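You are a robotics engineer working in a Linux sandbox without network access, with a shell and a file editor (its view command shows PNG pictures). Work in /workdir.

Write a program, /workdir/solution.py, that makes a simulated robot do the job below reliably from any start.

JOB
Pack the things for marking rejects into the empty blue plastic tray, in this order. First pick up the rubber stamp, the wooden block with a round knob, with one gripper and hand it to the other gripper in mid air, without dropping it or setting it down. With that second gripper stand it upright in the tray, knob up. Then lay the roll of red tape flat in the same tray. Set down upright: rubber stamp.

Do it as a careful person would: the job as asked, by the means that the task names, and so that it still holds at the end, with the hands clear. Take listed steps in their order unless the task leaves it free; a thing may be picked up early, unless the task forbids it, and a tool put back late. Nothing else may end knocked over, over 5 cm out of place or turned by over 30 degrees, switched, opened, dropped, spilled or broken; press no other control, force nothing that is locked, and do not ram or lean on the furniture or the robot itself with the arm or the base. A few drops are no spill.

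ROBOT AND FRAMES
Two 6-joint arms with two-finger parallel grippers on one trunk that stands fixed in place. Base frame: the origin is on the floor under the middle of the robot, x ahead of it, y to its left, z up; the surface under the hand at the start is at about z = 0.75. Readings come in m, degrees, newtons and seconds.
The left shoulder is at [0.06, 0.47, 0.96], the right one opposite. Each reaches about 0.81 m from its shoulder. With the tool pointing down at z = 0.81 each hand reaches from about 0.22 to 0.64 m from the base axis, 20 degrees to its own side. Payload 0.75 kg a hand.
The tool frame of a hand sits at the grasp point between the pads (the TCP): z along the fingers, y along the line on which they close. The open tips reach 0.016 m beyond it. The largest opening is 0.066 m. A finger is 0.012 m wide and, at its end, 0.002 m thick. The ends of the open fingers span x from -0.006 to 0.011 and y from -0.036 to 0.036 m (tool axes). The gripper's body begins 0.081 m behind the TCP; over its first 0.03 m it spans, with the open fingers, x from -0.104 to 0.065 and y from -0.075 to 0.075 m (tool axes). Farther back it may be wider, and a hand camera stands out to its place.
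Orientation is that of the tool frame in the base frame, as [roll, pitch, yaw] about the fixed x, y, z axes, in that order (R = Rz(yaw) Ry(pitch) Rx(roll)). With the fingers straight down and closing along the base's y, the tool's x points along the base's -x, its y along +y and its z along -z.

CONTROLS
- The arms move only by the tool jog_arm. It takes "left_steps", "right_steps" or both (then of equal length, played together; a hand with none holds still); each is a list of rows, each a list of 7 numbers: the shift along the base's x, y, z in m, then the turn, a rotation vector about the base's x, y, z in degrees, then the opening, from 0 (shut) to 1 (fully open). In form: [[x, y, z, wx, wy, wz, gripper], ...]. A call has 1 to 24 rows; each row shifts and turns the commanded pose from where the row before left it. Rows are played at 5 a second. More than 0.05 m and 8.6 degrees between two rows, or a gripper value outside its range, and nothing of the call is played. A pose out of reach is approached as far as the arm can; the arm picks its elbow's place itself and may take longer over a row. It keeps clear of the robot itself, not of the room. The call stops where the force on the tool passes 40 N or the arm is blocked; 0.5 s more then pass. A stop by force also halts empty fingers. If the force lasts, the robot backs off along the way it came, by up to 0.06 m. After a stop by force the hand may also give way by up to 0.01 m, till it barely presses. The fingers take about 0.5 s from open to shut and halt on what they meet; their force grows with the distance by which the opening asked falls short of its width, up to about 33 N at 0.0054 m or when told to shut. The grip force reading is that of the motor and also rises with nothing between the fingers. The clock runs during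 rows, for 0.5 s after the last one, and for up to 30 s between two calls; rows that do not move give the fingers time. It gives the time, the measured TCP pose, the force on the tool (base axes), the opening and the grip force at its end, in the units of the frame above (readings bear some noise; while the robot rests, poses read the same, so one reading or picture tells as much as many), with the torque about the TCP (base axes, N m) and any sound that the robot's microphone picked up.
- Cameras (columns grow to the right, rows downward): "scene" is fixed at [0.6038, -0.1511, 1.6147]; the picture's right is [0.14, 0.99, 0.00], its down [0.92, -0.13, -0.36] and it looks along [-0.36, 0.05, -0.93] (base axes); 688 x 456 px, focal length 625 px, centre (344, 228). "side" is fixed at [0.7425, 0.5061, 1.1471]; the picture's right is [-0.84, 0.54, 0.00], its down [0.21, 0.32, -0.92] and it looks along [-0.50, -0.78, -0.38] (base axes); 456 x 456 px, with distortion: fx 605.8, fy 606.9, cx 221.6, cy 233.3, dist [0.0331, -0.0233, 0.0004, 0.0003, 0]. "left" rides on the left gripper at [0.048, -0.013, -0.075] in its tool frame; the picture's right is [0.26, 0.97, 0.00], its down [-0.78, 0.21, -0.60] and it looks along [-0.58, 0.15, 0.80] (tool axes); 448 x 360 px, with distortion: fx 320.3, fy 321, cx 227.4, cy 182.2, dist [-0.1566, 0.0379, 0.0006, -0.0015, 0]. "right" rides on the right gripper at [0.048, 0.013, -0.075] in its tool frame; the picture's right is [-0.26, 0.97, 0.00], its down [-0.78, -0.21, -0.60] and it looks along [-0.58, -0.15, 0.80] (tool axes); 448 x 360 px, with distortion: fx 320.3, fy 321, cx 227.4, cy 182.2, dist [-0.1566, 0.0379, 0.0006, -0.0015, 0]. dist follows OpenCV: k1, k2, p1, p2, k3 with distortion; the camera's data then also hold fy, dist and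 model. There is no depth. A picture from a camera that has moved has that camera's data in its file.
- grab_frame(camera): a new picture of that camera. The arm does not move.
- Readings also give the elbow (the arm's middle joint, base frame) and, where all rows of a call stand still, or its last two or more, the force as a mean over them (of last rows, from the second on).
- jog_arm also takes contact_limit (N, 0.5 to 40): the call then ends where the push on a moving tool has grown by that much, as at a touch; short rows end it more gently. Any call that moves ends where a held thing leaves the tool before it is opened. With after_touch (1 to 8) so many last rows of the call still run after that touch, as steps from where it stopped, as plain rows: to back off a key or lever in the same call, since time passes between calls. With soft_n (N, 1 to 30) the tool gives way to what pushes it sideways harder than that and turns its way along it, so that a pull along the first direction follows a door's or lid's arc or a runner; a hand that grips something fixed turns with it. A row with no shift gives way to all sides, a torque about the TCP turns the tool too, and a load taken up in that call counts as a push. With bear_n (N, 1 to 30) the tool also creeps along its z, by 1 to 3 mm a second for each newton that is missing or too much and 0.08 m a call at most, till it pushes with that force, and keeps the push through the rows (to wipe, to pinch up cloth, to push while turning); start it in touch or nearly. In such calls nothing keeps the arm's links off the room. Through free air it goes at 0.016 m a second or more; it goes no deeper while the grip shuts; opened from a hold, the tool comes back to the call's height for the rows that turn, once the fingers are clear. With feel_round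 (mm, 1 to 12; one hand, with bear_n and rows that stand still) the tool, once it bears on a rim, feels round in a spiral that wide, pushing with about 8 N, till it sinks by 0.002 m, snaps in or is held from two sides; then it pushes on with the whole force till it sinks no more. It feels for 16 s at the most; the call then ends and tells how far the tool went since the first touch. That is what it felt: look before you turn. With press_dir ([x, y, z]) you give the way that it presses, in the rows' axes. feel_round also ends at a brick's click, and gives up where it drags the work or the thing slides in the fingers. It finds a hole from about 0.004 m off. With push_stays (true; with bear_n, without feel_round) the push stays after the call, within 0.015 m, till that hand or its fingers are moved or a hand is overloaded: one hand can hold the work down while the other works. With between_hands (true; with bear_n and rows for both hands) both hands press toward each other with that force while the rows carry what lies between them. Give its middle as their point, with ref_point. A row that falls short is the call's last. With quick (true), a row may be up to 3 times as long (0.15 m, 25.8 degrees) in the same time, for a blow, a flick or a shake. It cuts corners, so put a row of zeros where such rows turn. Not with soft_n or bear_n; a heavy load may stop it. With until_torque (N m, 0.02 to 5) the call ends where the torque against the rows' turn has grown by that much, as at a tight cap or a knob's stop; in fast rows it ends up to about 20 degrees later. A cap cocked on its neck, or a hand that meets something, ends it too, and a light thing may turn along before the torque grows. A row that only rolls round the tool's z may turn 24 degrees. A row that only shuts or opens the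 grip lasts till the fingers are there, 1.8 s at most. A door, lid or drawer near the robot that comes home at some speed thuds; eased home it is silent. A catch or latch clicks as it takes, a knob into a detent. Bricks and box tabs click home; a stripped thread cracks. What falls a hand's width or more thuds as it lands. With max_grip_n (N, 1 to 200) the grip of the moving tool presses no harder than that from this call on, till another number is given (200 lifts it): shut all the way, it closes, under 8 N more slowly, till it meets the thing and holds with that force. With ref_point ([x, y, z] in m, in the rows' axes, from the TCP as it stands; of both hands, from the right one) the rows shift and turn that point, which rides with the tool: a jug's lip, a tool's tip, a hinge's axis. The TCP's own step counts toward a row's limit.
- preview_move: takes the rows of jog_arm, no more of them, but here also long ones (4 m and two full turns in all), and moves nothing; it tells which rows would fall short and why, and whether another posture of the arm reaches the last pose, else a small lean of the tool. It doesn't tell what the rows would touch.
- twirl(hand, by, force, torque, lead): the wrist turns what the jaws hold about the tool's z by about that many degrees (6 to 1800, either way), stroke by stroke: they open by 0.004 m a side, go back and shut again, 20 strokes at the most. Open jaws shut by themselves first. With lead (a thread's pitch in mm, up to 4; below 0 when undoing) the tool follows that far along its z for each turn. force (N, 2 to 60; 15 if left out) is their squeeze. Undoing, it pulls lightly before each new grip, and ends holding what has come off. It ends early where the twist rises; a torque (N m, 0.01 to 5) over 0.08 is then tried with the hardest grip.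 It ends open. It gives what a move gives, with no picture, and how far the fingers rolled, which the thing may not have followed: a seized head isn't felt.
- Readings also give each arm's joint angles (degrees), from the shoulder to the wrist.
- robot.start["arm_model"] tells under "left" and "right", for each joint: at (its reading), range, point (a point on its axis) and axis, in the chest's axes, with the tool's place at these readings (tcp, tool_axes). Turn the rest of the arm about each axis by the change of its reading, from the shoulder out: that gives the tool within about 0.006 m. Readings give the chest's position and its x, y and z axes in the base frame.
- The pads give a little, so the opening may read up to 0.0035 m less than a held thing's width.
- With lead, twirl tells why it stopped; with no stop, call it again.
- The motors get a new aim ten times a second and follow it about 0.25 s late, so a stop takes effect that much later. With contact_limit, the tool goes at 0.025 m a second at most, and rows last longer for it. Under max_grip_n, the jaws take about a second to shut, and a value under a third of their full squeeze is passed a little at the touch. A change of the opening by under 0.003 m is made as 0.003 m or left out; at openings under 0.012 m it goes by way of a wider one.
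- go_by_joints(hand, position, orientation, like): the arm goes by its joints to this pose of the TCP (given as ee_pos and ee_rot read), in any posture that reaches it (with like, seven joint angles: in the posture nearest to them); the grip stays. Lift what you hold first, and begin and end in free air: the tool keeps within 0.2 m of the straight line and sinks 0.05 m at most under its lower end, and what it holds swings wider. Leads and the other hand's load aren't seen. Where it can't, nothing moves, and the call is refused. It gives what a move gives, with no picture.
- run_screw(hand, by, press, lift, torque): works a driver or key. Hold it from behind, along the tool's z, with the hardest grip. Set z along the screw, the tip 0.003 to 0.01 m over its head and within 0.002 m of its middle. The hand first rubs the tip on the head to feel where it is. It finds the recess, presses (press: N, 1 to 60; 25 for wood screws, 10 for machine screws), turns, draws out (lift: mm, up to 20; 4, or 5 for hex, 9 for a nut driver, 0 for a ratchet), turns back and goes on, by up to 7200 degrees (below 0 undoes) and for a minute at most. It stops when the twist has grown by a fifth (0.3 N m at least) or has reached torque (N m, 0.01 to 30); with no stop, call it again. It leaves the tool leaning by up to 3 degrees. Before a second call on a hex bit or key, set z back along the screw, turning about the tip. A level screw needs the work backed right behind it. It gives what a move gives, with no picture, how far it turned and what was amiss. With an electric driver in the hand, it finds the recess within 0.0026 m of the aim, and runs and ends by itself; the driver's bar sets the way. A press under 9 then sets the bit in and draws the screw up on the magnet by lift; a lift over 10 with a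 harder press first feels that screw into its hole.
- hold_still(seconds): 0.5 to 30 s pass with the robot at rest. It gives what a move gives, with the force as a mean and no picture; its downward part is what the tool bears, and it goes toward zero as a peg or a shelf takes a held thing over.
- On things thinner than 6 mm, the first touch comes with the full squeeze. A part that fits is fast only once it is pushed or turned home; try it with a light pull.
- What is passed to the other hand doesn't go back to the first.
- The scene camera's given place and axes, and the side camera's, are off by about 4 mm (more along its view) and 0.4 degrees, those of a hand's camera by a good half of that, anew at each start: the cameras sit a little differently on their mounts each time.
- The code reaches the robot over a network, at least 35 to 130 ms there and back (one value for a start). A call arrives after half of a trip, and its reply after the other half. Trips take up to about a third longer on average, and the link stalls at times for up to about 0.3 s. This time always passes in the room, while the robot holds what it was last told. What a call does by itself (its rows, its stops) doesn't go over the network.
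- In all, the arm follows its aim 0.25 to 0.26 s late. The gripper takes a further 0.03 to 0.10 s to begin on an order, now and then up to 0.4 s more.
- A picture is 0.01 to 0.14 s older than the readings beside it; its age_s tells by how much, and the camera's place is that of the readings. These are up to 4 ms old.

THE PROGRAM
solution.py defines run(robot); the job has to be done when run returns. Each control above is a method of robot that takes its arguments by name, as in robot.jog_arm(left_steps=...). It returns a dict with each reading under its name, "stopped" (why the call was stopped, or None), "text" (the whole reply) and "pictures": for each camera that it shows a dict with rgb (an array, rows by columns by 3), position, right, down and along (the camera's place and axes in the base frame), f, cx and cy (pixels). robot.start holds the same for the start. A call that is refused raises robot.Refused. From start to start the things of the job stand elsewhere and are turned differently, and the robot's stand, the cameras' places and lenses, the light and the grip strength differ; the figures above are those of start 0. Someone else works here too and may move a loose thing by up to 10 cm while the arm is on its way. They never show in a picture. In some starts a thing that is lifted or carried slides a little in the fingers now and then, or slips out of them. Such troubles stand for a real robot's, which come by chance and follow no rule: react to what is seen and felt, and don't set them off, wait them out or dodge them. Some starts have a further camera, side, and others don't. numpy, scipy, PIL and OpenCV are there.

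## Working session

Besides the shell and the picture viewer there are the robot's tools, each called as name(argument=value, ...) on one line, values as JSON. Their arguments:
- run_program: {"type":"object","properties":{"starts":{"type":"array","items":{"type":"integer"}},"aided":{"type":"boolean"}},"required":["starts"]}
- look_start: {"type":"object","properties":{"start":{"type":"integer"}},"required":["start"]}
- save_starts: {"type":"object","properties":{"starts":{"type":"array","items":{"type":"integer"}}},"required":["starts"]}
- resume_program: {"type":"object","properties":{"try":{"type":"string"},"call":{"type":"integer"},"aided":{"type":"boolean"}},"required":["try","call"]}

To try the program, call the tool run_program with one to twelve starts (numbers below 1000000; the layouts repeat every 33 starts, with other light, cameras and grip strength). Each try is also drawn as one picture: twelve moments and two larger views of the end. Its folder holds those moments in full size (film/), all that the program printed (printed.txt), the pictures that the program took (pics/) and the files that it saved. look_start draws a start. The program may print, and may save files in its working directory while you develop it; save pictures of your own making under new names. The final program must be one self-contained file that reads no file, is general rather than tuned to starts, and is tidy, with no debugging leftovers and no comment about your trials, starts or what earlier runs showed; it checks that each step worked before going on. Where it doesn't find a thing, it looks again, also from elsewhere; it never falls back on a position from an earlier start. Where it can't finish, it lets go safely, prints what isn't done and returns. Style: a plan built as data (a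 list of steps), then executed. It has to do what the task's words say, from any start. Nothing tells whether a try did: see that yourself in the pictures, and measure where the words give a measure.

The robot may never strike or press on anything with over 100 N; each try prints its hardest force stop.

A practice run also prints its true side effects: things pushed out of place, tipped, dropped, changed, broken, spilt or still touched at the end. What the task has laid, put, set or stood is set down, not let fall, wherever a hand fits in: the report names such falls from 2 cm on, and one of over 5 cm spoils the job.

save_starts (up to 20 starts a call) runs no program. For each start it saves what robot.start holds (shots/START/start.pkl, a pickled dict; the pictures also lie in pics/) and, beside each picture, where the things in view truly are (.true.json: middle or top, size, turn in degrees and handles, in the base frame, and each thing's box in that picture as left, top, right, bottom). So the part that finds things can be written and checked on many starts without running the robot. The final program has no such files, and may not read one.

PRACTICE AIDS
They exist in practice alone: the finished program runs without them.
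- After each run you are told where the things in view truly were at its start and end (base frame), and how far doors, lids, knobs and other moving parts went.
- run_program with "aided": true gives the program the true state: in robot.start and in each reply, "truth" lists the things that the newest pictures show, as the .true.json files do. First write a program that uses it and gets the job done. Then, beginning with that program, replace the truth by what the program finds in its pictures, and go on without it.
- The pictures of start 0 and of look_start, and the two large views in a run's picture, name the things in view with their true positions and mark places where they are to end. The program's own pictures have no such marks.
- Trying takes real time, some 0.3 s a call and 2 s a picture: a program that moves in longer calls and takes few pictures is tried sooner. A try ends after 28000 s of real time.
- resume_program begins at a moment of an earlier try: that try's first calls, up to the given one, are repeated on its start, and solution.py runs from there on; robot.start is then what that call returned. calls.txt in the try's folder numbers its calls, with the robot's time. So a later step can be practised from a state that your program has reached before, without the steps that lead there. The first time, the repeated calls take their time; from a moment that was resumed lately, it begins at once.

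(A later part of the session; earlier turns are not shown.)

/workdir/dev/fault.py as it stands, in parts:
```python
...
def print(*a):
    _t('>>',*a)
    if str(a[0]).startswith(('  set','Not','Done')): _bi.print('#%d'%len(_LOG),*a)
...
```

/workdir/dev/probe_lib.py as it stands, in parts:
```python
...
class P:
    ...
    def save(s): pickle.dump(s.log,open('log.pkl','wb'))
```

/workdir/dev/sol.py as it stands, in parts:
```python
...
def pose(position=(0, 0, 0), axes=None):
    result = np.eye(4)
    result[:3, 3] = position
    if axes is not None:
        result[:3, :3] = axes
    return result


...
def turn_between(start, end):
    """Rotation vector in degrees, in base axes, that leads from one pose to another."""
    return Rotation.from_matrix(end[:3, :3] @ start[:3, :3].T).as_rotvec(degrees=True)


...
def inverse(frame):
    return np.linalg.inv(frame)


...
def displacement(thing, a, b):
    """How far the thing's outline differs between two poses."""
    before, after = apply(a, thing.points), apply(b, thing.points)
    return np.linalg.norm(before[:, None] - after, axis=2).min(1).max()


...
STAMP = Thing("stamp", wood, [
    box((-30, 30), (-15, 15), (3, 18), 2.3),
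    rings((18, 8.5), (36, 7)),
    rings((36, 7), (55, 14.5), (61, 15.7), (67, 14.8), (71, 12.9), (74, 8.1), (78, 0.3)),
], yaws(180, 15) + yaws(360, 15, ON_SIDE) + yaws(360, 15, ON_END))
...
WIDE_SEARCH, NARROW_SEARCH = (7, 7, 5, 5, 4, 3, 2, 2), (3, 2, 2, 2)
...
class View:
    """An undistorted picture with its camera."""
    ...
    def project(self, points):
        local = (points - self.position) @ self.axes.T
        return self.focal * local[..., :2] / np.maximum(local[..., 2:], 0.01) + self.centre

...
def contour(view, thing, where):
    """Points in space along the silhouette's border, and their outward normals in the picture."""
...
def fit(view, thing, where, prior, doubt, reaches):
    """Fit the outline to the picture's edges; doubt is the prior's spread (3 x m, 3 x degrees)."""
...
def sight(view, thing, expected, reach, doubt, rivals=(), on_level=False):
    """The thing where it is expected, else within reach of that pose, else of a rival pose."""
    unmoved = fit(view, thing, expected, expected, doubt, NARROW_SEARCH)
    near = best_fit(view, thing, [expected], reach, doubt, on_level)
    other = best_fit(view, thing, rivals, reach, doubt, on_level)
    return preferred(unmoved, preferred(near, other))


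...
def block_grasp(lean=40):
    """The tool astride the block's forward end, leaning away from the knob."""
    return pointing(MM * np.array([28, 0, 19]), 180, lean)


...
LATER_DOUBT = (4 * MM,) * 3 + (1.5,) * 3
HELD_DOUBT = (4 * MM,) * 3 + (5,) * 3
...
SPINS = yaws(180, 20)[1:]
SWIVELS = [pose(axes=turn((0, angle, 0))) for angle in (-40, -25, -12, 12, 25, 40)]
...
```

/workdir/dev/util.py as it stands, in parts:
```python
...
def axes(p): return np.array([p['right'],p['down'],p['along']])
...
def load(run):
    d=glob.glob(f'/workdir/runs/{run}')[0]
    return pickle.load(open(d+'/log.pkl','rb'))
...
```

run_program(starts=[635301,499401,828674,301653,480133,880109,625645,191727,890576,790156,351797,571615])

```text
start 635301: the program ran to its end; ended at 261 s after 169 calls; force stops 0; side effects: none; picture: runs/027_start635301/film.png
truly, at the start (base frame, m): rubber stamp middle [0.514, -0.194, 0.789], turned -17.0 degrees; finished goods tray middle [0.517, 0.007, 0.765], turned -135.0 degrees; insulating tape middle [0.376, -0.236, 0.759], turned 46.0 degrees; ink pad middle [0.452, -0.325, 0.758], turned -135.0 degrees; flux cleaner spray middle [0.573, -0.247, 0.862], turned -135.0 degrees; flux cleaner spray trigger middle [0.594, -0.226, 0.93], turned to -0.0 degrees (shut 0.0, open 20.0); scouring sponge middle [0.29, -0.191, 0.766]; lot card middle [0.375, -0.078, 0.75], turned -135.0 degrees; battery tester switch middle [0.602, 0.135, 0.789], turned to -24.0 degrees (shut -24.0, open 24.0); soldering station plug middle [0.424, 0.043, 0.668], turned -135.0 degrees; battery tester plug middle [0.695, -0.116, 0.764], turned -135.0 degrees; battery tester cord middle [0.668, 0.047, 0.758]; battery tester middle [0.675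, 0.193, 0.773], turned -120.0 degrees; battery tester spring contact middle [0.695, 0.18, 0.79], slid to -0.0 (shut 0.0, open 0.006)
truly, at the end (base frame, m): rubber stamp middle [0.563, -0.013, 0.791], turned 150.0 degrees; finished goods tray middle [0.517, 0.007, 0.765], turned -135.0 degrees; insulating tape middle [0.476, 0.019, 0.762], turned 98.0 degrees; scouring sponge middle [0.29, -0.191, 0.766]; ink pad middle [0.452, -0.325, 0.758], turned -135.0 degrees; flux cleaner spray trigger middle [0.594, -0.226, 0.93], turned to -0.0 degrees (shut 0.0, open 20.0); flux cleaner spray middle [0.573, -0.247, 0.862], turned -135.0 degrees; lot card middle [0.375, -0.078, 0.75], turned -135.0 degrees; battery tester switch middle [0.602, 0.135, 0.789], turned to -24.0 degrees (shut -24.0, open 24.0)
truly, parts that move: flux cleaner spray trigger turns from 0 (shut) to 20 (open) degrees: -0 at the start, -0 to -0 on the way, -0 at the end; battery tester switch turns from -24 (shut) to 24 (open) degrees: -24 at the start, -24 to -24 on the way, -24 at the end; battery tester spring contact slides from 0 (shut) to 6 (open) mm: -0 at the start, -0 to -0 on the way, -0 at the end
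find the things on the bench
pick up the stamp with the right hand
hand the stamp to the left hand
stand the stamp in the tray
pick up the tape
lay the tape in the tray
Done: the stamp stands in the tray and the tape lies beside it.

start 499401: the program ran to its end; ended at 273 s after 174 calls; force stops 0; side effects: none; picture: runs/027_start499401/film.png
truly, at the start (base frame, m): rubber stamp middle [0.566, -0.168, 0.789], turned -92.0 degrees; finished goods tray middle [0.476, 0.004, 0.765], turned 44.0 degrees; insulating tape middle [0.389, -0.191, 0.759], turned -135.0 degrees; flux cleaner spray trigger middle [0.559, -0.261, 0.93], turned to -0.0 degrees (shut 0.0, open 20.0); battery tester switch middle [0.567, 0.1, 0.789], turned to -24.0 degrees (shut -24.0, open 24.0); flux cleaner spray middle [0.537, -0.283, 0.862], turned -135.0 degrees; lot card middle [0.339, -0.113, 0.75], turned -135.0 degrees; scouring sponge middle [0.255, -0.226, 0.766]; soldering station plug middle [0.388, 0.008, 0.668], turned -135.0 degrees; ink pad middle [0.417, -0.36, 0.758], turned -135.0 degrees; battery tester middle [0.64, 0.158, 0.773], turned -120.0 degrees; battery tester cord middle [0.633, 0.012, 0.758]; battery tester spring contact middle [0.66, 0.145, 0.79], slid to -0.0 (shut 0.0, open 0.006); battery tester plug middle [0.66, -0.151, 0.764], turned -135.0 degrees
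truly, at the end (base frame, m): rubber stamp middle [0.519, -0.022, 0.791], turned 141.0 degrees; finished goods tray middle [0.476, 0.004, 0.765], turned 44.0 degrees; insulating tape middle [0.449, 0.025, 0.762], turned -94.0 degrees; flux cleaner spray trigger middle [0.559, -0.261, 0.93], turned to -0.0 degrees (shut 0.0, open 20.0); scouring sponge middle [0.255, -0.226, 0.766]; ink pad middle [0.417, -0.36, 0.758], turned -135.0 degrees; flux cleaner spray middle [0.537, -0.283, 0.862], turned -135.0 degrees; lot card middle [0.339, -0.113, 0.75], turned -135.0 degrees; battery tester switch middle [0.567, 0.1, 0.789], turned to -24.0 degrees (shut -24.0, open 24.0)
truly, parts that move: flux cleaner spray trigger turns from 0 (shut) to 20 (open) degrees: -0 at the start, -0 to -0 on the way, -0 at the end; battery tester switch turns from -24 (shut) to 24 (open) degrees: -24 at the start, -24 to -24 on the way, -24 at the end; battery tester spring contact slides from 0 (shut) to 6 (open) mm: -0 at the start, -0 to -0 on the way, -0 at the end
find the things on the bench
pick up the stamp with the right hand
hand the stamp to the left hand
stand the stamp in the tray
pick up the tape
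lay the tape in the tray
Done: the stamp stands in the tray and the tape lies beside it.

start 828674: the program ran to its end; ended at 248 s after 163 calls; force stops 0; side effects: none; picture: runs/027_start828674/film.png
truly, at the start (base frame, m): rubber stamp middle [0.484, -0.208, 0.789], turned 177.0 degrees; finished goods tray middle [0.537, -0.004, 0.765], turned -46.0 degrees; insulating tape middle [0.436, -0.131, 0.759], turned -132.0 degrees; flux cleaner spray trigger middle [0.594, -0.226, 0.93], turned to -0.0 degrees (shut 0.0, open 20.0); flux cleaner spray middle [0.573, -0.247, 0.862], turned -135.0 degrees; ink pad middle [0.452, -0.325, 0.758], turned -135.0 degrees; scouring sponge middle [0.29, -0.191, 0.766]; lot card middle [0.375, -0.078, 0.75], turned -135.0 degrees; battery tester plug middle [0.695, -0.116, 0.764], turned -135.0 degrees; soldering station plug middle [0.424, 0.043, 0.668], turned -135.0 degrees; battery tester switch middle [0.602, 0.135, 0.789], turned to -24.0 degrees (shut -24.0, open 24.0)
truly, at the end (base frame, m): rubber stamp middle [0.568, 0.005, 0.791], turned -47.0 degrees; finished goods tray middle [0.537, -0.004, 0.765], turned -46.0 degrees; insulating tape middle [0.512, -0.044, 0.762], turned -123.0 degrees; scouring sponge middle [0.29, -0.191, 0.766]; ink pad middle [0.452, -0.325, 0.758], turned -135.0 degrees; flux cleaner spray trigger middle [0.594, -0.226, 0.93], turned to -0.0 degrees (shut 0.0, open 20.0); flux cleaner spray middle [0.573, -0.247, 0.862], turned -135.0 degrees; lot card middle [0.375, -0.078, 0.75], turned -135.0 degrees; battery tester switch middle [0.602, 0.135, 0.789], turned to -24.0 degrees (shut -24.0, open 24.0)
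truly, parts that move: flux cleaner spray trigger turns from 0 (shut) to 20 (open) degrees: -0 at the start, -0 to -0 on the way, -0 at the end; battery tester switch turns from -24 (shut) to 24 (open) degrees: -24 at the start, -24 to -24 on the way, -24 at the end; battery tester spring contact slides from 0 (shut) to 6 (open) mm: -0 at the start, -0 to -0 on the way, -0 at the end
find the things on the bench
pick up the stamp with the right hand
hand the stamp to the left hand
stand the stamp in the tray
pick up the tape
lay the tape in the tray
Done: the stamp stands in the tray and the tape lies beside it.

start 301653: the program ran to its end; ended at 274 s after 184 calls; force stops 0; side effects: none; picture: runs/027_start301653/film.png
truly, at the start (base frame, m): rubber stamp middle [0.509, -0.181, 0.789], turned -101.0 degrees; finished goods tray middle [0.517, 0.007, 0.765], turned -135.0 degrees; insulating tape middle [0.381, -0.23, 0.759], turned -47.0 degrees; flux cleaner spray trigger middle [0.594, -0.226, 0.93], turned to -0.0 degrees (shut 0.0, open 20.0); flux cleaner spray middle [0.573, -0.247, 0.862], turned -135.0 degrees; scouring sponge middle [0.29, -0.191, 0.766]; ink pad middle [0.452, -0.325, 0.758], turned -135.0 degrees; lot card middle [0.375, -0.078, 0.75], turned -135.0 degrees; soldering station plug middle [0.424, 0.043, 0.668], turned -135.0 degrees; battery tester switch middle [0.602, 0.135, 0.789], turned to -24.0 degrees (shut -24.0, open 24.0); battery tester plug middle [0.695, -0.116, 0.764], turned -135.0 degrees
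truly, at the end (base frame, m): rubber stamp middle [0.557, -0.026, 0.791], turned 133.0 degrees; finished goods tray middle [0.517, 0.007, 0.765], turned -135.0 degrees; insulating tape middle [0.482, 0.022, 0.762], turned 4.0 degrees; scouring sponge middle [0.29, -0.191, 0.766]; ink pad middle [0.452, -0.325, 0.758], turned -135.0 degrees; flux cleaner spray trigger middle [0.594, -0.226, 0.93], turned to -0.0 degrees (shut 0.0, open 20.0); flux cleaner spray middle [0.573, -0.247, 0.862], turned -135.0 degrees; lot card middle [0.375, -0.078, 0.75], turned -135.0 degrees; battery tester switch middle [0.602, 0.135, 0.789], turned to -24.0 degrees (shut -24.0, open 24.0)
truly, parts that move: flux cleaner spray trigger turns from 0 (shut) to 20 (open) degrees: -0 at the start, -0 to -0 on the way, -0 at the end; battery tester switch turns from -24 (shut) to 24 (open) degrees: -24 at the start, -24 to -24 on the way, -24 at the end; battery tester spring contact slides from 0 (shut) to 6 (open) mm: -0 at the start, -0 to -0 on the way, -0 at the end
find the things on the bench
pick up the stamp with the right hand
hand the stamp to the left hand
stand the stamp in the tray
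pick up the tape
lay the tape in the tray
Done: the stamp stands in the tray and the tape lies beside it.

start 480133: the program ran to its end; ended at 246 s after 161 calls; force stops 0; side effects: none; picture: runs/027_start480133/film.png
truly, at the start (base frame, m): rubber stamp middle [0.578, -0.182, 0.789], turned -77.0 degrees; finished goods tray middle [0.588, 0.007, 0.765], turned -135.0 degrees; insulating tape middle [0.495, -0.156, 0.759], turned -135.0 degrees; scouring sponge middle [0.361, -0.191, 0.766]; ink pad middle [0.523, -0.325, 0.758], turned -135.0 degrees; lot card middle [0.445, -0.078, 0.75], turned -135.0 degrees; flux cleaner spray trigger middle [0.665, -0.226, 0.93], turned to -0.0 degrees (shut 0.0, open 20.0); flux cleaner spray middle [0.643, -0.247, 0.862], turned -135.0 degrees; soldering station plug middle [0.494, 0.043, 0.668], turned -135.0 degrees; battery tester switch middle [0.673, 0.135, 0.789], turned to -24.0 degrees (shut -24.0, open 24.0); battery tester plug middle [0.766, -0.116, 0.764], turned -135.0 degrees
truly, at the end (base frame, m): rubber stamp middle [0.58, 0.043, 0.791], turned 142.0 degrees; finished goods tray middle [0.588, 0.007, 0.765], turned -135.0 degrees; insulating tape middle [0.596, -0.033, 0.762], turned -132.0 degrees; scouring sponge middle [0.361, -0.191, 0.766]; ink pad middle [0.523, -0.325, 0.758], turned -135.0 degrees; flux cleaner spray trigger middle [0.665, -0.226, 0.93], turned to -0.0 degrees (shut 0.0, open 20.0); flux cleaner spray middle [0.643, -0.247, 0.862], turned -135.0 degrees; lot card middle [0.445, -0.078, 0.75], turned -135.0 degrees
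truly, parts that move: flux cleaner spray trigger turns from 0 (shut) to 20 (open) degrees: -0 at the start, -0 to -0 on the way, -0 at the end; battery tester switch turns from -24 (shut) to 24 (open) degrees: -24 at the start, -24 to -24 on the way, -24 at the end; battery tester spring contact slides from 0 (shut) to 6 (open) mm: -0 at the start, -0 to -0 on the way, -0 at the end
find the things on the bench
pick up the stamp with the right hand
hand the stamp to the left hand
stand the stamp in the tray
pick up the tape
lay the tape in the tray
Done: the stamp stands in the tray and the tape lies beside it.

start 880109: the program ran to its end; ended at 249 s after 160 calls; force stops 0; side effects: none; picture: runs/027_start880109/film.png
truly, at the start (base frame, m): rubber stamp middle [0.575, -0.192, 0.789], turned -32.0 degrees; finished goods tray middle [0.491, -0.037, 0.765], turned 64.0 degrees; insulating tape middle [0.371, -0.211, 0.759], turned 71.0 degrees; flux cleaner spray trigger middle [0.559, -0.261, 0.93], turned to -0.0 degrees (shut 0.0, open 20.0); flux cleaner spray middle [0.537, -0.283, 0.862], turned -135.0 degrees; scouring sponge middle [0.255, -0.226, 0.766]; ink pad middle [0.417, -0.36, 0.758], turned -135.0 degrees; lot card middle [0.339, -0.114, 0.75], turned -135.0 degrees; battery tester switch middle [0.567, 0.099, 0.789], turned to -24.0 degrees (shut -24.0, open 24.0); soldering station plug middle [0.388, 0.008, 0.668], turned -135.0 degrees; battery tester cord middle [0.634, 0.011, 0.758]; battery tester spring contact middle [0.66, 0.145, 0.79], slid to -0.0 (shut 0.0, open 0.006); battery tester middle [0.64, 0.158, 0.773], turned -120.0 degrees; battery tester plug middle [0.66, -0.151, 0.764], turned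 -135.0 degrees
truly, at the end (base frame, m): rubber stamp middle [0.538, -0.052, 0.791], turned 147.0 degrees; finished goods tray middle [0.491, -0.037, 0.765], turned 64.0 degrees; insulating tape middle [0.452, -0.036, 0.762], turned 86.0 degrees; flux cleaner spray trigger middle [0.559, -0.261, 0.93], turned to -0.0 degrees (shut 0.0, open 20.0); scouring sponge middle [0.255, -0.226, 0.766]; ink pad middle [0.417, -0.36, 0.758], turned -135.0 degrees; flux cleaner spray middle [0.537, -0.283, 0.862], turned -135.0 degrees; lot card middle [0.339, -0.114, 0.75], turned -135.0 degrees; battery tester switch middle [0.567, 0.099, 0.789], turned to -24.0 degrees (shut -24.0, open 24.0)
truly, parts that move: flux cleaner spray trigger turns from 0 (shut) to 20 (open) degrees: -0 at the start, -0 to -0 on the way, -0 at the end; battery tester switch turns from -24 (shut) to 24 (open) degrees: -24 at the start, -24 to -24 on the way, -24 at the end; battery tester spring contact slides from 0 (shut) to 6 (open) mm: -0 at the start, -0 to -0 on the way, -0 at the end
find the things on the bench
pick up the stamp with the right hand
hand the stamp to the left hand
stand the stamp in the tray
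pick up the tape
lay the tape in the tray
Done: the stamp stands in the tray and the tape lies beside it.

start 625645: the program ran to its end; ended at 246 s after 168 calls; force stops 0; side effects: none; picture: runs/027_start625645/film.png
truly, at the start (base frame, m): rubber stamp middle [0.531, -0.163, 0.789], turned 23.0 degrees; finished goods tray middle [0.552, 0.042, 0.765], turned -135.0 degrees; insulating tape middle [0.47, -0.112, 0.759], turned 120.0 degrees; flux cleaner spray trigger middle [0.63, -0.19, 0.93], turned to -0.0 degrees (shut 0.0, open 20.0); flux cleaner spray middle [0.608, -0.212, 0.862], turned -135.0 degrees; ink pad middle [0.488, -0.29, 0.758], turned -135.0 degrees; scouring sponge middle [0.325, -0.156, 0.766]; lot card middle [0.41, -0.042, 0.75], turned -135.0 degrees; battery tester switch middle [0.638, 0.17, 0.789], turned to -24.0 degrees (shut -24.0, open 24.0); soldering station plug middle [0.459, 0.078, 0.668], turned -135.0 degrees; battery tester cord middle [0.704, 0.082, 0.758]; battery tester middle [0.711, 0.228, 0.773], turned -120.0 degrees; battery tester spring contact middle [0.731, 0.215, 0.79], slid to -0.0 (shut 0.0, open 0.006); battery tester plug middle [0.731, -0.08, 0.764], turned -135.0 degrees
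truly, at the end (base frame, m): rubber stamp middle [0.59, 0.013, 0.791], turned 138.0 degrees; finished goods tray middle [0.553, 0.042, 0.765], turned -135.0 degrees; insulating tape middle [0.515, 0.052, 0.762], turned 126.0 degrees; scouring sponge middle [0.325, -0.156, 0.766]; ink pad middle [0.488, -0.29, 0.758], turned -135.0 degrees; flux cleaner spray trigger middle [0.63, -0.19, 0.93], turned to -0.0 degrees (shut 0.0, open 20.0); flux cleaner spray middle [0.608, -0.212, 0.862], turned -135.0 degrees; battery tester switch middle [0.638, 0.17, 0.789], turned to -24.0 degrees (shut -24.0, open 24.0); lot card middle [0.41, -0.042, 0.75], turned -135.0 degrees
truly, parts that move: flux cleaner spray trigger turns from 0 (shut) to 20 (open) degrees: -0 at the start, -0 to -0 on the way, -0 at the end; battery tester switch turns from -24 (shut) to 24 (open) degrees: -24 at the start, -24 to -24 on the way, -24 at the end; battery tester spring contact slides from 0 (shut) to 6 (open) mm: -0 at the start, -0 to -0 on the way, -0 at the end
find the things on the bench
pick up the stamp with the right hand
hand the stamp to the left hand
stand the stamp in the tray
pick up the tape
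lay the tape in the tray
Done: the stamp stands in the tray and the tape lies beside it.

start 191727: the program ran to its end; ended at 295 s after 182 calls; force stops 0; side effects: none; picture: runs/027_start191727/film.png
truly, at the start (base frame, m): rubber stamp middle [0.508, -0.19, 0.789], turned -97.0 degrees; finished goods tray middle [0.527, 0.032, 0.765], turned 38.0 degrees; insulating tape middle [0.435, -0.142, 0.759], turned -51.0 degrees; flux cleaner spray trigger middle [0.594, -0.226, 0.93], turned to -0.0 degrees (shut 0.0, open 20.0); scouring sponge middle [0.29, -0.191, 0.766]; flux cleaner spray middle [0.573, -0.247, 0.862], turned -135.0 degrees; ink pad middle [0.452, -0.325, 0.758], turned -135.0 degrees; lot card middle [0.375, -0.078, 0.75], turned -135.0 degrees; battery tester switch middle [0.602, 0.135, 0.789], turned to -24.0 degrees (shut -24.0, open 24.0); soldering station plug middle [0.424, 0.043, 0.668], turned -135.0 degrees; battery tester cord middle [0.668, 0.047, 0.758]; battery tester middle [0.675, 0.193, 0.773], turned -120.0 degrees; battery tester spring contact middle [0.695, 0.18, 0.79], slid to -0.0 (shut 0.0, open 0.006)
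truly, at the end (base frame, m): rubber stamp middle [0.549, -0.019, 0.791], turned 122.0 degrees; finished goods tray middle [0.528, 0.032, 0.765], turned 38.0 degrees; insulating tape middle [0.496, 0.047, 0.762], turned -53.0 degrees; scouring sponge middle [0.29, -0.191, 0.766]; ink pad middle [0.452, -0.325, 0.758], turned -135.0 degrees; flux cleaner spray trigger middle [0.594, -0.226, 0.93], turned to -0.0 degrees (shut 0.0, open 20.0); flux cleaner spray middle [0.573, -0.247, 0.862], turned -135.0 degrees; lot card middle [0.375, -0.078, 0.75], turned -135.0 degrees; battery tester switch middle [0.602, 0.135, 0.789], turned to -24.0 degrees (shut -24.0, open 24.0)
truly, parts that move: flux cleaner spray trigger turns from 0 (shut) to 20 (open) degrees: -0 at the start, -0 to -0 on the way, -0 at the end; battery tester switch turns from -24 (shut) to 24 (open) degrees: -24 at the start, -24 to -24 on the way, -24 at the end; battery tester spring contact slides from 0 (shut) to 6 (open) mm: -0 at the start, -0 to -0 on the way, -0 at the end
find the things on the bench
pick up the stamp with the right hand
hand the stamp to the left hand
stand the stamp in the tray
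pick up the tape
lay the tape in the tray
Done: the stamp stands in the tray and the tape lies beside it.

start 890576: the program ran to its end; ended at 259 s after 169 calls; force stops 0; side effects: none; picture: runs/027_start890576/film.png
truly, at the start (base frame, m): rubber stamp middle [0.519, -0.199, 0.789], turned 81.0 degrees; finished goods tray middle [0.479, 0.014, 0.765], turned -138.0 degrees; insulating tape middle [0.424, -0.156, 0.759], turned -135.0 degrees; flux cleaner spray trigger middle [0.594, -0.226, 0.93], turned to -0.0 degrees (shut 0.0, open 20.0); flux cleaner spray middle [0.573, -0.247, 0.862], turned -135.0 degrees; ink pad middle [0.452, -0.325, 0.758], turned -135.0 degrees; scouring sponge middle [0.29, -0.191, 0.766]; lot card middle [0.375, -0.078, 0.75], turned -135.0 degrees; battery tester switch middle [0.602, 0.135, 0.789], turned to -24.0 degrees (shut -24.0, open 24.0); battery tester cord middle [0.669, 0.047, 0.757]; battery tester middle [0.675, 0.193, 0.773], turned -120.0 degrees; battery tester spring contact middle [0.695, 0.18, 0.79], slid to -0.0 (shut 0.0, open 0.006); battery tester plug middle [0.695, -0.116, 0.764], turned -135.0 degrees
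truly, at the end (base frame, m): rubber stamp middle [0.507, -0.029, 0.791], turned -66.0 degrees; finished goods tray middle [0.479, 0.014, 0.765], turned -138.0 degrees; insulating tape middle [0.444, 0.029, 0.762], turned -136.0 degrees; scouring sponge middle [0.29, -0.191, 0.766]; ink pad middle [0.452, -0.325, 0.758], turned -135.0 degrees; flux cleaner spray trigger middle [0.594, -0.226, 0.93], turned to -0.0 degrees (shut 0.0, open 20.0); flux cleaner spray middle [0.573, -0.247, 0.862], turned -135.0 degrees; battery tester switch middle [0.602, 0.135, 0.789], turned to -24.0 degrees (shut -24.0, open 24.0); lot card middle [0.375, -0.078, 0.75], turned -135.0 degrees
truly, parts that move: flux cleaner spray trigger turns from 0 (shut) to 20 (open) degrees: -0 at the start, -0 to -0 on the way, -0 at the end; battery tester switch turns from -24 (shut) to 24 (open) degrees: -24 at the start, -24 to -24 on the way, -24 at the end; battery tester spring contact slides from 0 (shut) to 6 (open) mm: -0 at the start, -0 to -0 on the way, -0 at the end
find the things on the bench
pick up the stamp with the right hand
hand the stamp to the left hand
stand the stamp in the tray
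pick up the tape
lay the tape in the tray
Done: the stamp stands in the tray and the tape lies beside it.

start 790156: the program ran to its end; ended at 390 s after 226 calls; force stops 0; side effects: none; picture: runs/027_start790156/film.png
truly, at the start (base frame, m): rubber stamp middle [0.509, -0.226, 0.789], turned -138.0 degrees; finished goods tray middle [0.517, -0.064, 0.765], turned -135.0 degrees; insulating tape middle [0.397, -0.238, 0.759], turned -119.0 degrees; flux cleaner spray trigger middle [0.594, -0.296, 0.93], turned to -0.0 degrees (shut 0.0, open 20.0); lot card middle [0.375, -0.148, 0.75], turned -135.0 degrees; flux cleaner spray middle [0.573, -0.318, 0.862], turned -135.0 degrees; soldering station plug middle [0.424, -0.028, 0.668], turned -135.0 degrees; battery tester switch middle [0.602, 0.064, 0.789], turned to -24.0 degrees (shut -24.0, open 24.0); ink pad middle [0.452, -0.396, 0.758], turned -135.0 degrees; scouring sponge middle [0.29, -0.262, 0.766]; battery tester cord middle [0.668, -0.024, 0.758]; battery tester middle [0.675, 0.123, 0.773], turned -120.0 degrees; battery tester spring contact middle [0.695, 0.109, 0.79], slid to -0.0 (shut 0.0, open 0.006); battery tester plug middle [0.695, -0.186, 0.764], turned -135.0 degrees
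truly, at the end (base frame, m): rubber stamp middle [0.53, -0.034, 0.791], turned -34.0 degrees; finished goods tray middle [0.518, -0.063, 0.765], turned -135.0 degrees; insulating tape middle [0.543, -0.109, 0.762], turned -70.0 degrees; scouring sponge middle [0.29, -0.262, 0.766]; flux cleaner spray trigger middle [0.594, -0.296, 0.93], turned to -0.0 degrees (shut 0.0, open 20.0); ink pad middle [0.452, -0.396, 0.758], turned -135.0 degrees; flux cleaner spray middle [0.573, -0.318, 0.862], turned -135.0 degrees; lot card middle [0.375, -0.148, 0.75], turned -135.0 degrees
truly, parts that move: flux cleaner spray trigger turns from 0 (shut) to 20 (open) degrees: -0 at the start, -0 to -0 on the way, -0 at the end; battery tester switch turns from -24 (shut) to 24 (open) degrees: -24 at the start, -24 to -24 on the way, -24 at the end; battery tester spring contact slides from 0 (shut) to 6 (open) mm: -0 at the start, -0 to -0 on the way, -0 at the end
find the things on the bench
pick up the stamp with the right hand
hand the stamp to the left hand
stand the stamp in the tray
  setback: the stamp has shifted in the left hand
find the things on the bench
stand the stamp in the tray
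  setback: the stamp has shifted in the left hand
find the things on the bench
stand the stamp in the tray
pick up the tape
  setback: the tape is not where it was
find the things on the bench
pick up the tape
lay the tape in the tray
Done: the stamp stands in the tray and the tape lies beside it.

start 351797: the program ran to its end; ended at 302 s after 188 calls; force stops 0; side effects: none; picture: runs/027_start351797/film.png
truly, at the start (base frame, m): rubber stamp middle [0.602, -0.109, 0.789], turned 12.0 degrees; finished goods tray middle [0.552, 0.042, 0.765], turned -135.0 degrees; insulating tape middle [0.522, -0.157, 0.759], turned 8.0 degrees; scouring sponge middle [0.325, -0.156, 0.766]; flux cleaner spray trigger middle [0.63, -0.19, 0.93], turned to -0.0 degrees (shut 0.0, open 20.0); lot card middle [0.41, -0.042, 0.75], turned -135.0 degrees; ink pad middle [0.488, -0.29, 0.758], turned -135.0 degrees; flux cleaner spray middle [0.608, -0.212, 0.862], turned -135.0 degrees; soldering station plug middle [0.459, 0.078, 0.668], turned -135.0 degrees; battery tester switch middle [0.638, 0.17, 0.789], turned to -24.0 degrees (shut -24.0, open 24.0); battery tester plug middle [0.731, -0.08, 0.764], turned -135.0 degrees
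truly, at the end (base frame, m): rubber stamp middle [0.583, 0.005, 0.791], turned 126.0 degrees; finished goods tray middle [0.553, 0.042, 0.765], turned -135.0 degrees; insulating tape middle [0.511, 0.054, 0.762], turned 5.0 degrees; scouring sponge middle [0.325, -0.156, 0.766]; ink pad middle [0.488, -0.29, 0.758], turned -135.0 degrees; flux cleaner spray trigger middle [0.63, -0.19, 0.93], turned to -0.0 degrees (shut 0.0, open 20.0); flux cleaner spray middle [0.608, -0.212, 0.862], turned -135.0 degrees; battery tester switch middle [0.638, 0.17, 0.789], turned to -24.0 degrees (shut -24.0, open 24.0)
truly, parts that move: flux cleaner spray trigger turns from 0 (shut) to 20 (open) degrees: -0 at the start, -0 to -0 on the way, -0 at the end; battery tester switch turns from -24 (shut) to 24 (open) degrees: -24 at the start, -24 to -24 on the way, -24 at the end; battery tester spring contact slides from 0 (shut) to 6 (open) mm: -0 at the start, -0 to -0 on the way, -0 at the end
find the things on the bench
pick up the stamp with the right hand
hand the stamp to the left hand
stand the stamp in the tray
pick up the tape
  setback: the tape is not where it was
find the things on the bench
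pick up the tape
lay the tape in the tray
Done: the stamp stands in the tray and the tape lies beside it.

start 571615: the program ran to its end; ended at 240 s after 154 calls; force stops 0; side effects: none; picture: runs/027_start571615/film.png
truly, at the start (base frame, m): rubber stamp middle [0.602, -0.111, 0.789], turned -116.0 degrees; finished goods tray middle [0.509, 0.033, 0.765], turned 57.0 degrees; insulating tape middle [0.467, -0.141, 0.759], turned 32.0 degrees; scouring sponge middle [0.29, -0.191, 0.766]; flux cleaner spray trigger middle [0.594, -0.226, 0.93], turned to -0.0 degrees (shut 0.0, open 20.0); flux cleaner spray middle [0.573, -0.247, 0.862], turned -135.0 degrees; ink pad middle [0.452, -0.325, 0.758], turned -135.0 degrees; lot card middle [0.375, -0.078, 0.75], turned -135.0 degrees; battery tester switch middle [0.602, 0.135, 0.789], turned to -24.0 degrees (shut -24.0, open 24.0); soldering station plug middle [0.424, 0.043, 0.668], turned -135.0 degrees; battery tester plug middle [0.695, -0.115, 0.764], turned -135.0 degrees; battery tester middle [0.675, 0.193, 0.773], turned -120.0 degrees; battery tester cord middle [0.669, 0.047, 0.757]; battery tester spring contact middle [0.695, 0.18, 0.79], slid to -0.0 (shut 0.0, open 0.006)
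truly, at the end (base frame, m): rubber stamp middle [0.545, 0.004, 0.791], turned -20.0 degrees; finished goods tray middle [0.509, 0.034, 0.765], turned 57.0 degrees; insulating tape middle [0.47, 0.036, 0.762], turned 50.0 degrees; scouring sponge middle [0.29, -0.191, 0.766]; ink pad middle [0.452, -0.325, 0.758], turned -135.0 degrees; flux cleaner spray trigger middle [0.594, -0.226, 0.93], turned to -0.0 degrees (shut 0.0, open 20.0); flux cleaner spray middle [0.573, -0.247, 0.862], turned -135.0 degrees; lot card middle [0.375, -0.078, 0.75], turned -135.0 degrees; battery tester switch middle [0.602, 0.135, 0.789], turned to -24.0 degrees (shut -24.0, open 24.0)
truly, parts that move: flux cleaner spray trigger turns from 0 (shut) to 20 (open) degrees: -0 at the start, -0 to -0 on the way, -0 at the end; battery tester switch turns from -24 (shut) to 24 (open) degrees: -24 at the start, -24 to -24 on the way, -24 at the end; battery tester spring contact slides from 0 (shut) to 6 (open) mm: -0 at the start, -0 to -0 on the way, -0 at the end
find the things on the bench
pick up the stamp with the right hand
hand the stamp to the left hand
stand the stamp in the tray
pick up the tape
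lay the tape in the tray
Done: the stamp stands in the tray and the tape lies beside it.
```

```bash
cd /workdir/runs/027_start790156; ls pics | grep png | tr '\n' ' '; python - <<'EOF'
import glob
from PIL import Image, ImageDraw
names=[f for f in sorted(glob.glob('pics/*_left.png'))][1:]
print(names)
n=len(names); W=Image.new('RGB',(448*4,360*((n+3)//4)))
for i,f in enumerate(names):
    im=Image.open(f).convert('RGB'); ImageDraw.Draw(im).text((4,4),f,fill=(255,255,0)); W.paste(im,(448*(i%4),360*(i//4)))
W.save('/workdir/dev/a.png')
EOF
```

```text
000_left.png 000_right.png 000_scene.png 000_side.png 012_scene.png 013_side.png 016_scene.png 019_right.png 022_right.png 026_right.png 029_right.png 038_right.png 041_right.png 047_right.png 053_left.png 057_left.png 061_left.png 064_left.png 076_scene.png 079_left.png 083_left.png 095_scene.png 096_side.png 097_scene.png 099_left.png 104_left.png 113_scene.png 114_side.png 115_scene.png 117_left.png 122_left.png 123_scene.png 125_scene.png 127_left.png 142_scene.png 155_scene.png 159_scene.png 161_right.png 167_right.png 178_scene.png 179_side.png 183_scene.png 185_right.png 192_right.png 196_right.png 199_right.png 208_right.png 209_scene.png 211_right.png 214_right.png 215_scene.png 219_scene.png 222_scene.png 224_right.png 241_scene.png 255_scene.png ['pics/053_left.png', 'pics/057_left.png', 'pics/061_left.png', 'pics/064_left.png', 'pics/079_left.png', 'pics/083_left.png', 'pics/099_left.png', 'pics/104_left.png', 'pics/117_left.png', 'pics/122_left.png', 'pics/127_left.png']
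```

View /workdir/dev/a.png

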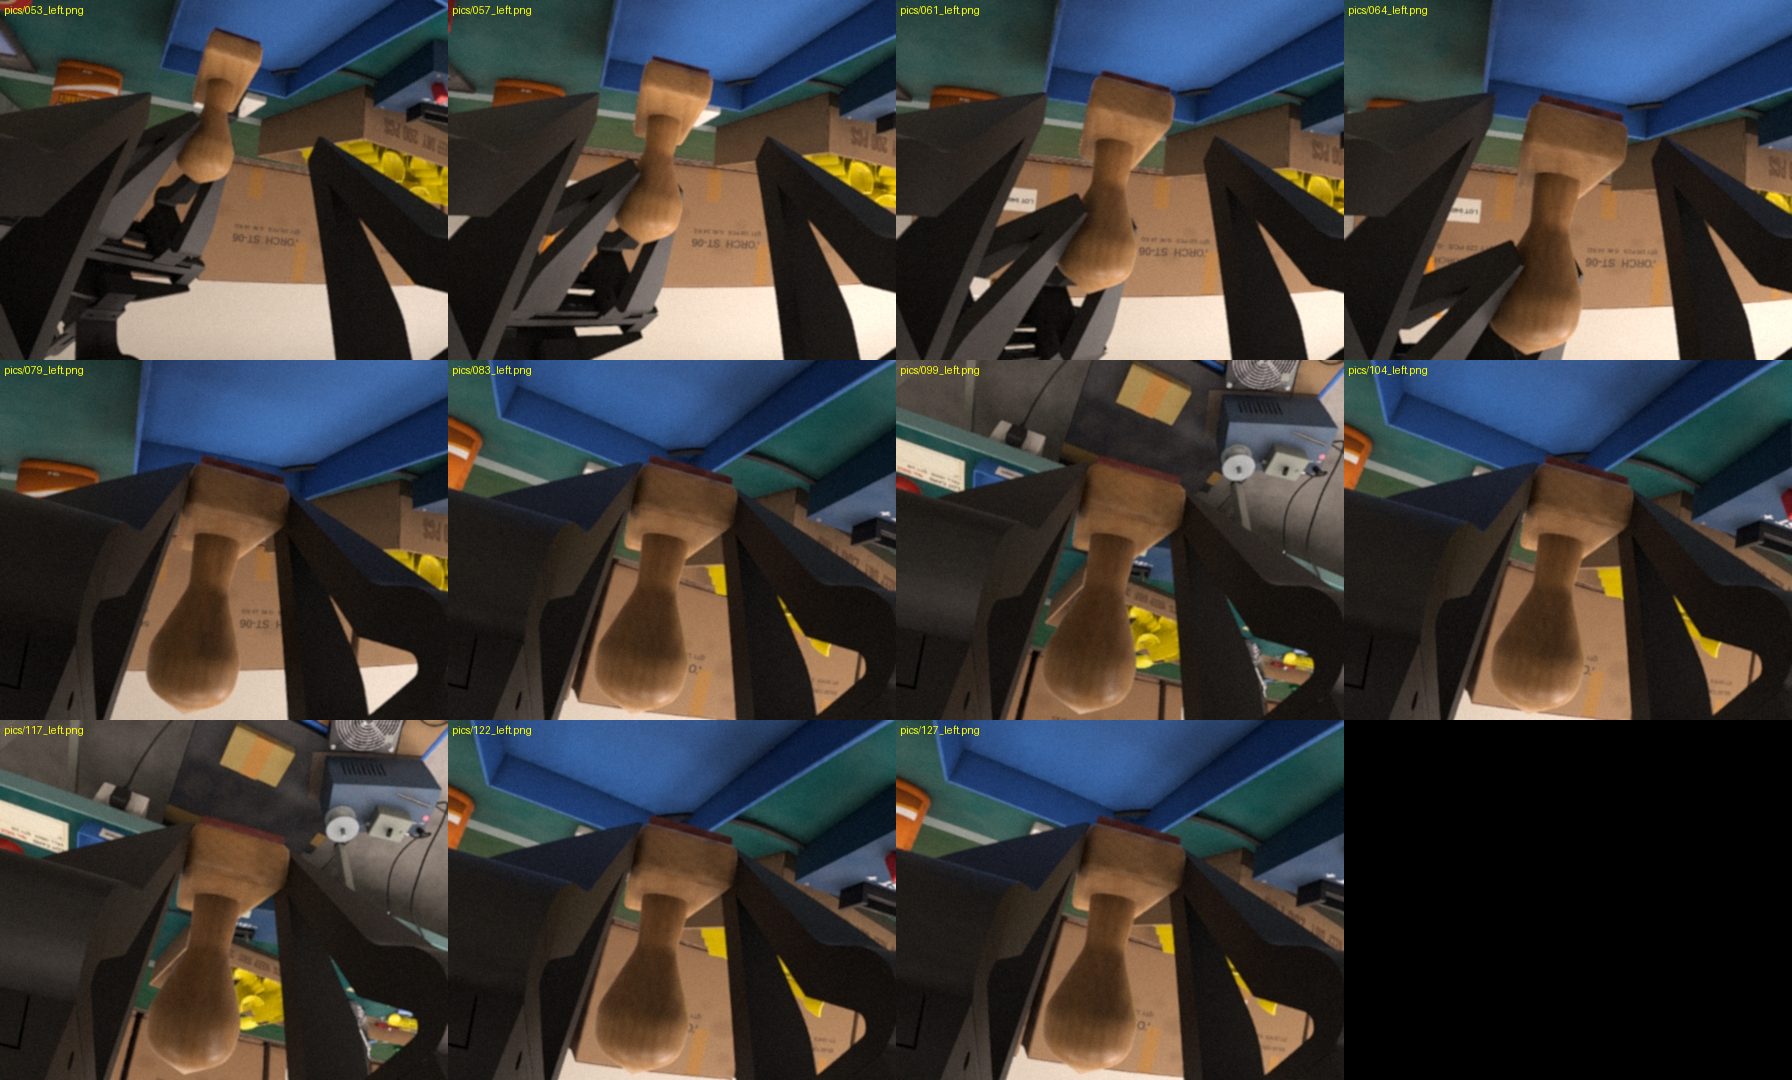

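```bash
cd /workdir/dev; cat util.py; cat t_zoom2.py; cat > t_clean.py <<'EOF'
import json,sys,numpy as np,cv2
from PIL import Image
import sol
from sol import *
def pic(run,n):
    j=json.load(open(f'/workdir/runs/{run}/pics/{n}.json')); j['rgb']=np.array(Image.open(f'/workdir/runs/{run}/pics/{n}.png').convert('RGB')); return j
def tool_of(v,side):
    s=-1 if side=='left' else 1
    cam=pose((0.048,0.013*s,-0.075),np.array([[-0.26*s,0.97,0],[-0.78,-0.21*s,-0.60],[-0.58,-0.15*s,0.80]]).T)
    u,_,w=np.linalg.svd(cam[:3,:3]); cam[:3,:3]=u@w
    return pose(v.position,v.axes.T)@inverse(cam)
def draw(v,th,where,im,col):
    p,_=contour(v,th,where)
    for q in v.project(p): cv2.circle(im,tuple(int(x) for x in np.round(q)),0,col,-1)
if __name__=='__main__':
    run='027_start790156'
    v=View(pic(run,'064_left')); T=tool_of(v,'left')
    f=sight(v,STAMP,T@inverse(block_grasp()),.01,LATER_DOUBT); held=inverse(T)@f.pose; print(f.colour,f.edges,np.round(held[:3,3]*1e3,1))
    ims=[]
    im=(v.rgb*255).astype(np.uint8).copy(); draw(v,STAMP,f.pose,im,(0,255,0)); ims.append(im)
    for n in ['079','083','099','104','117','122','127']:
        v=View(pic(run,n+'_left')); T=tool_of(v,'left')
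        rivals=[T@s@held for s in SWIVELS]+[T@held@s for s in SPINS]
        u=fit(v,STAMP,T@held,T@held,HELD_DOUBT,NARROW_SEARCH)
        f=sight(v,STAMP,T@held,.01,HELD_DOUBT,rivals); h=inverse(T)@f.pose
        print(n,'unmoved %.2f %.2f d%.1f'%(u.colour,u.edges,1e3*displacement(STAMP,u.pose,T@held)),'chosen %.2f %.2f'%(f.colour,f.edges),np.round(h[:3,3]*1e3,1),np.round(turn_between(held,h),1),'d%.1f'%(1e3*displacement(STAMP,held,h)))
        held=h
        im=(v.rgb*255).astype(np.uint8).copy(); draw(v,STAMP,f.pose,im,(0,255,0)); ims.append(im)
    ims=[cv2.resize(i[100:420,140:380],None,fx=2,fy=2) for i in ims]
    Image.fromarray(np.vstack([np.hstack(ims[:4]),np.hstack(ims[4:])])).save('a.png')
EOF
python t_clean.py
```

```text
import pickle,cv2,numpy as np,json,glob
def grid(ims,n,path,size=None):
    if size: ims=[cv2.resize(i,size,interpolation=cv2.INTER_CUBIC) for i in ims]
    h=max(i.shape[0] for i in ims); w=max(i.shape[1] for i in ims)
    ims=[cv2.copyMakeBorder(i,0,h-i.shape[0],0,w-i.shape[1],0) for i in ims]
    while len(ims)%n: ims.append(np.zeros_like(ims[0]))
    cv2.imwrite(path,np.vstack([np.hstack(ims[i:i+n]) for i in range(0,len(ims),n)]))
def bgr(p): return np.ascontiguousarray(p['rgb'][:,:,::-1])
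def shot(s): return pickle.load(open(f'/workdir/shots/{s}/start.pkl','rb'))
def truth(s):
    T={}
    for f in glob.glob(f'/workdir/shots/{s}/pics/*.true.json'):
        for t in json.load(open(f))['things']: T[t['name']]=t
    return T
def axes(p): return np.array([p['right'],p['down'],p['along']])
def proj(p,X):
    c=(np.atleast_2d(X)-p['position'])@axes(p).T
    x,y=c[:,0]/c[:,2],c[:,1]/c[:,2]
    k=p.get('dist',np.zeros(5)); r2=x*x+y*y; g=1+k[0]*r2+k[1]*r2**2+k[4]*r2**3
    return np.column_stack([p['f']*(x*g+2*k[2]*x*y+k[3]*(r2+2*x*x))+p['cx'],p.get('fy',p['f'])*(y*g+k[2]*(r2+2*y*y)+2*k[3]*x*y)+p['cy']])
def rays(p,uv):
    K=np.array([[p['f'],0,p['cx']],[0,p.get('fy',p['f']),p['cy']],[0,0,1]])
    n=cv2.undistortPoints(np.asarray(uv,float).reshape(-1,1,2),K,np.asarray(p.get('dist',np.zeros(5)),float)).reshape(-1,2)
    return np.column_stack([n,np.ones(len(n))])@np.linalg.inv(axes(p)).T
def overlay(view,items,scale=1):
    import sol
    im=np.ascontiguousarray((np.clip(view.rgb*view.inside[...,None],0,1)**0.8*255).astype(np.uint8)[:,:,::-1])
    if scale!=1: im=cv2.resize(im,None,fx=scale,fy=scale,interpolation=cv2.INTER_CUBIC)
    for th,P,*c in items:
        px=view.project(sol.contour(view,th,P)[0])
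        for u in (px+0.5)*scale-0.5:
            x,y=np.round(u).astype(int)
            if 0<=x<im.shape[1] and 0<=y<im.shape[0]: im[y,x]=c[0] if c else (255,255,0)
    return im
NAMES={'stamp':'rubber stamp','tape':'insulating tape','tray':'finished goods tray','spray bottle':'flux cleaner spray'}

def rd(r,h):
    import sol
    return sol.pose(r[h+'_ee_pos'],sol.Rotation.from_euler('xyz',r[h+'_ee_rot'],degrees=True).as_matrix())
def load(run):
    d=glob.glob(f'/workdir/runs/{run}')[0]
    return pickle.load(open(d+'/log.pkl','rb'))
def readings(L,call):
    for n,k,r in L[call::-1]:
        if 'left_ee_pos' in r: return r
from util import *
import sol,sys
from sol import *
TH={t.name:t for t in (STAMP,TAPE,TRAY,BOTTLE)}; out=[]
for run,i in eval(sys.argv[1]):
    L,S,st=load(run); s=S[i]; cam,p=list(L[s['call']][2]['pictures'].items())[0]; v=View(p); th=TH[s['thing']]
    k=2 if cam=='scene' else 1
    im=overlay(v,[(th,s['expected'],(0,0,255)),(th,s['pose'])],k); c=(v.project(apply(s['pose'],th.middle))*k).astype(int); c=np.clip(c,200,np.array(im.shape[1::-1])-200)
    im=np.ascontiguousarray(im[c[1]-200:c[1]+200,c[0]-200:c[0]+200]); cv2.putText(im,'%s %d %.2f %.2f %.2f'%(run[9:],i,*s['q']),(5,20),0,.6,(0,255,255),2); out.append(im)
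grid(out,3,'a.png')
0.5877498388290405 0.6613756613756614 [-9.2 -0.4 32.3]
079 unmoved 0.62 0.47 d1.8 chosen 0.62 0.47 [-8.9  1.2 32.2] [-0.8  0.9  0.3] d1.8
083 unmoved 0.55 0.42 d0.3 chosen 0.68 0.48 [-23.1   0.4  18.7] [  1.  -49.8   3.2] d41.3
099 unmoved 0.56 0.43 d1.7 chosen 0.59 0.51 [-8.8  1.5 32.4] [-0.8 49.  -3. ] d44.4
104 unmoved 0.52 0.41 d1.4 chosen 0.68 0.41 [-23.2   0.1  18.5] [  1.1 -49.8   4.8] d42.1
117 unmoved 0.56 0.38 d1.2 chosen 0.59 0.51 [-8.9  1.5 32.6] [-1.  49.9 -4.6] d45.4
122 unmoved 0.55 0.44 d1.1 chosen 0.55 0.44 [-8.9  1.4 32.1] [-0.4  0.9 -0.2] d1.1
127 unmoved 0.56 0.47 d0.1 chosen 0.56 0.47 [-8.9  1.4 32.2] [-0.1  0.   0. ] d0.1
```

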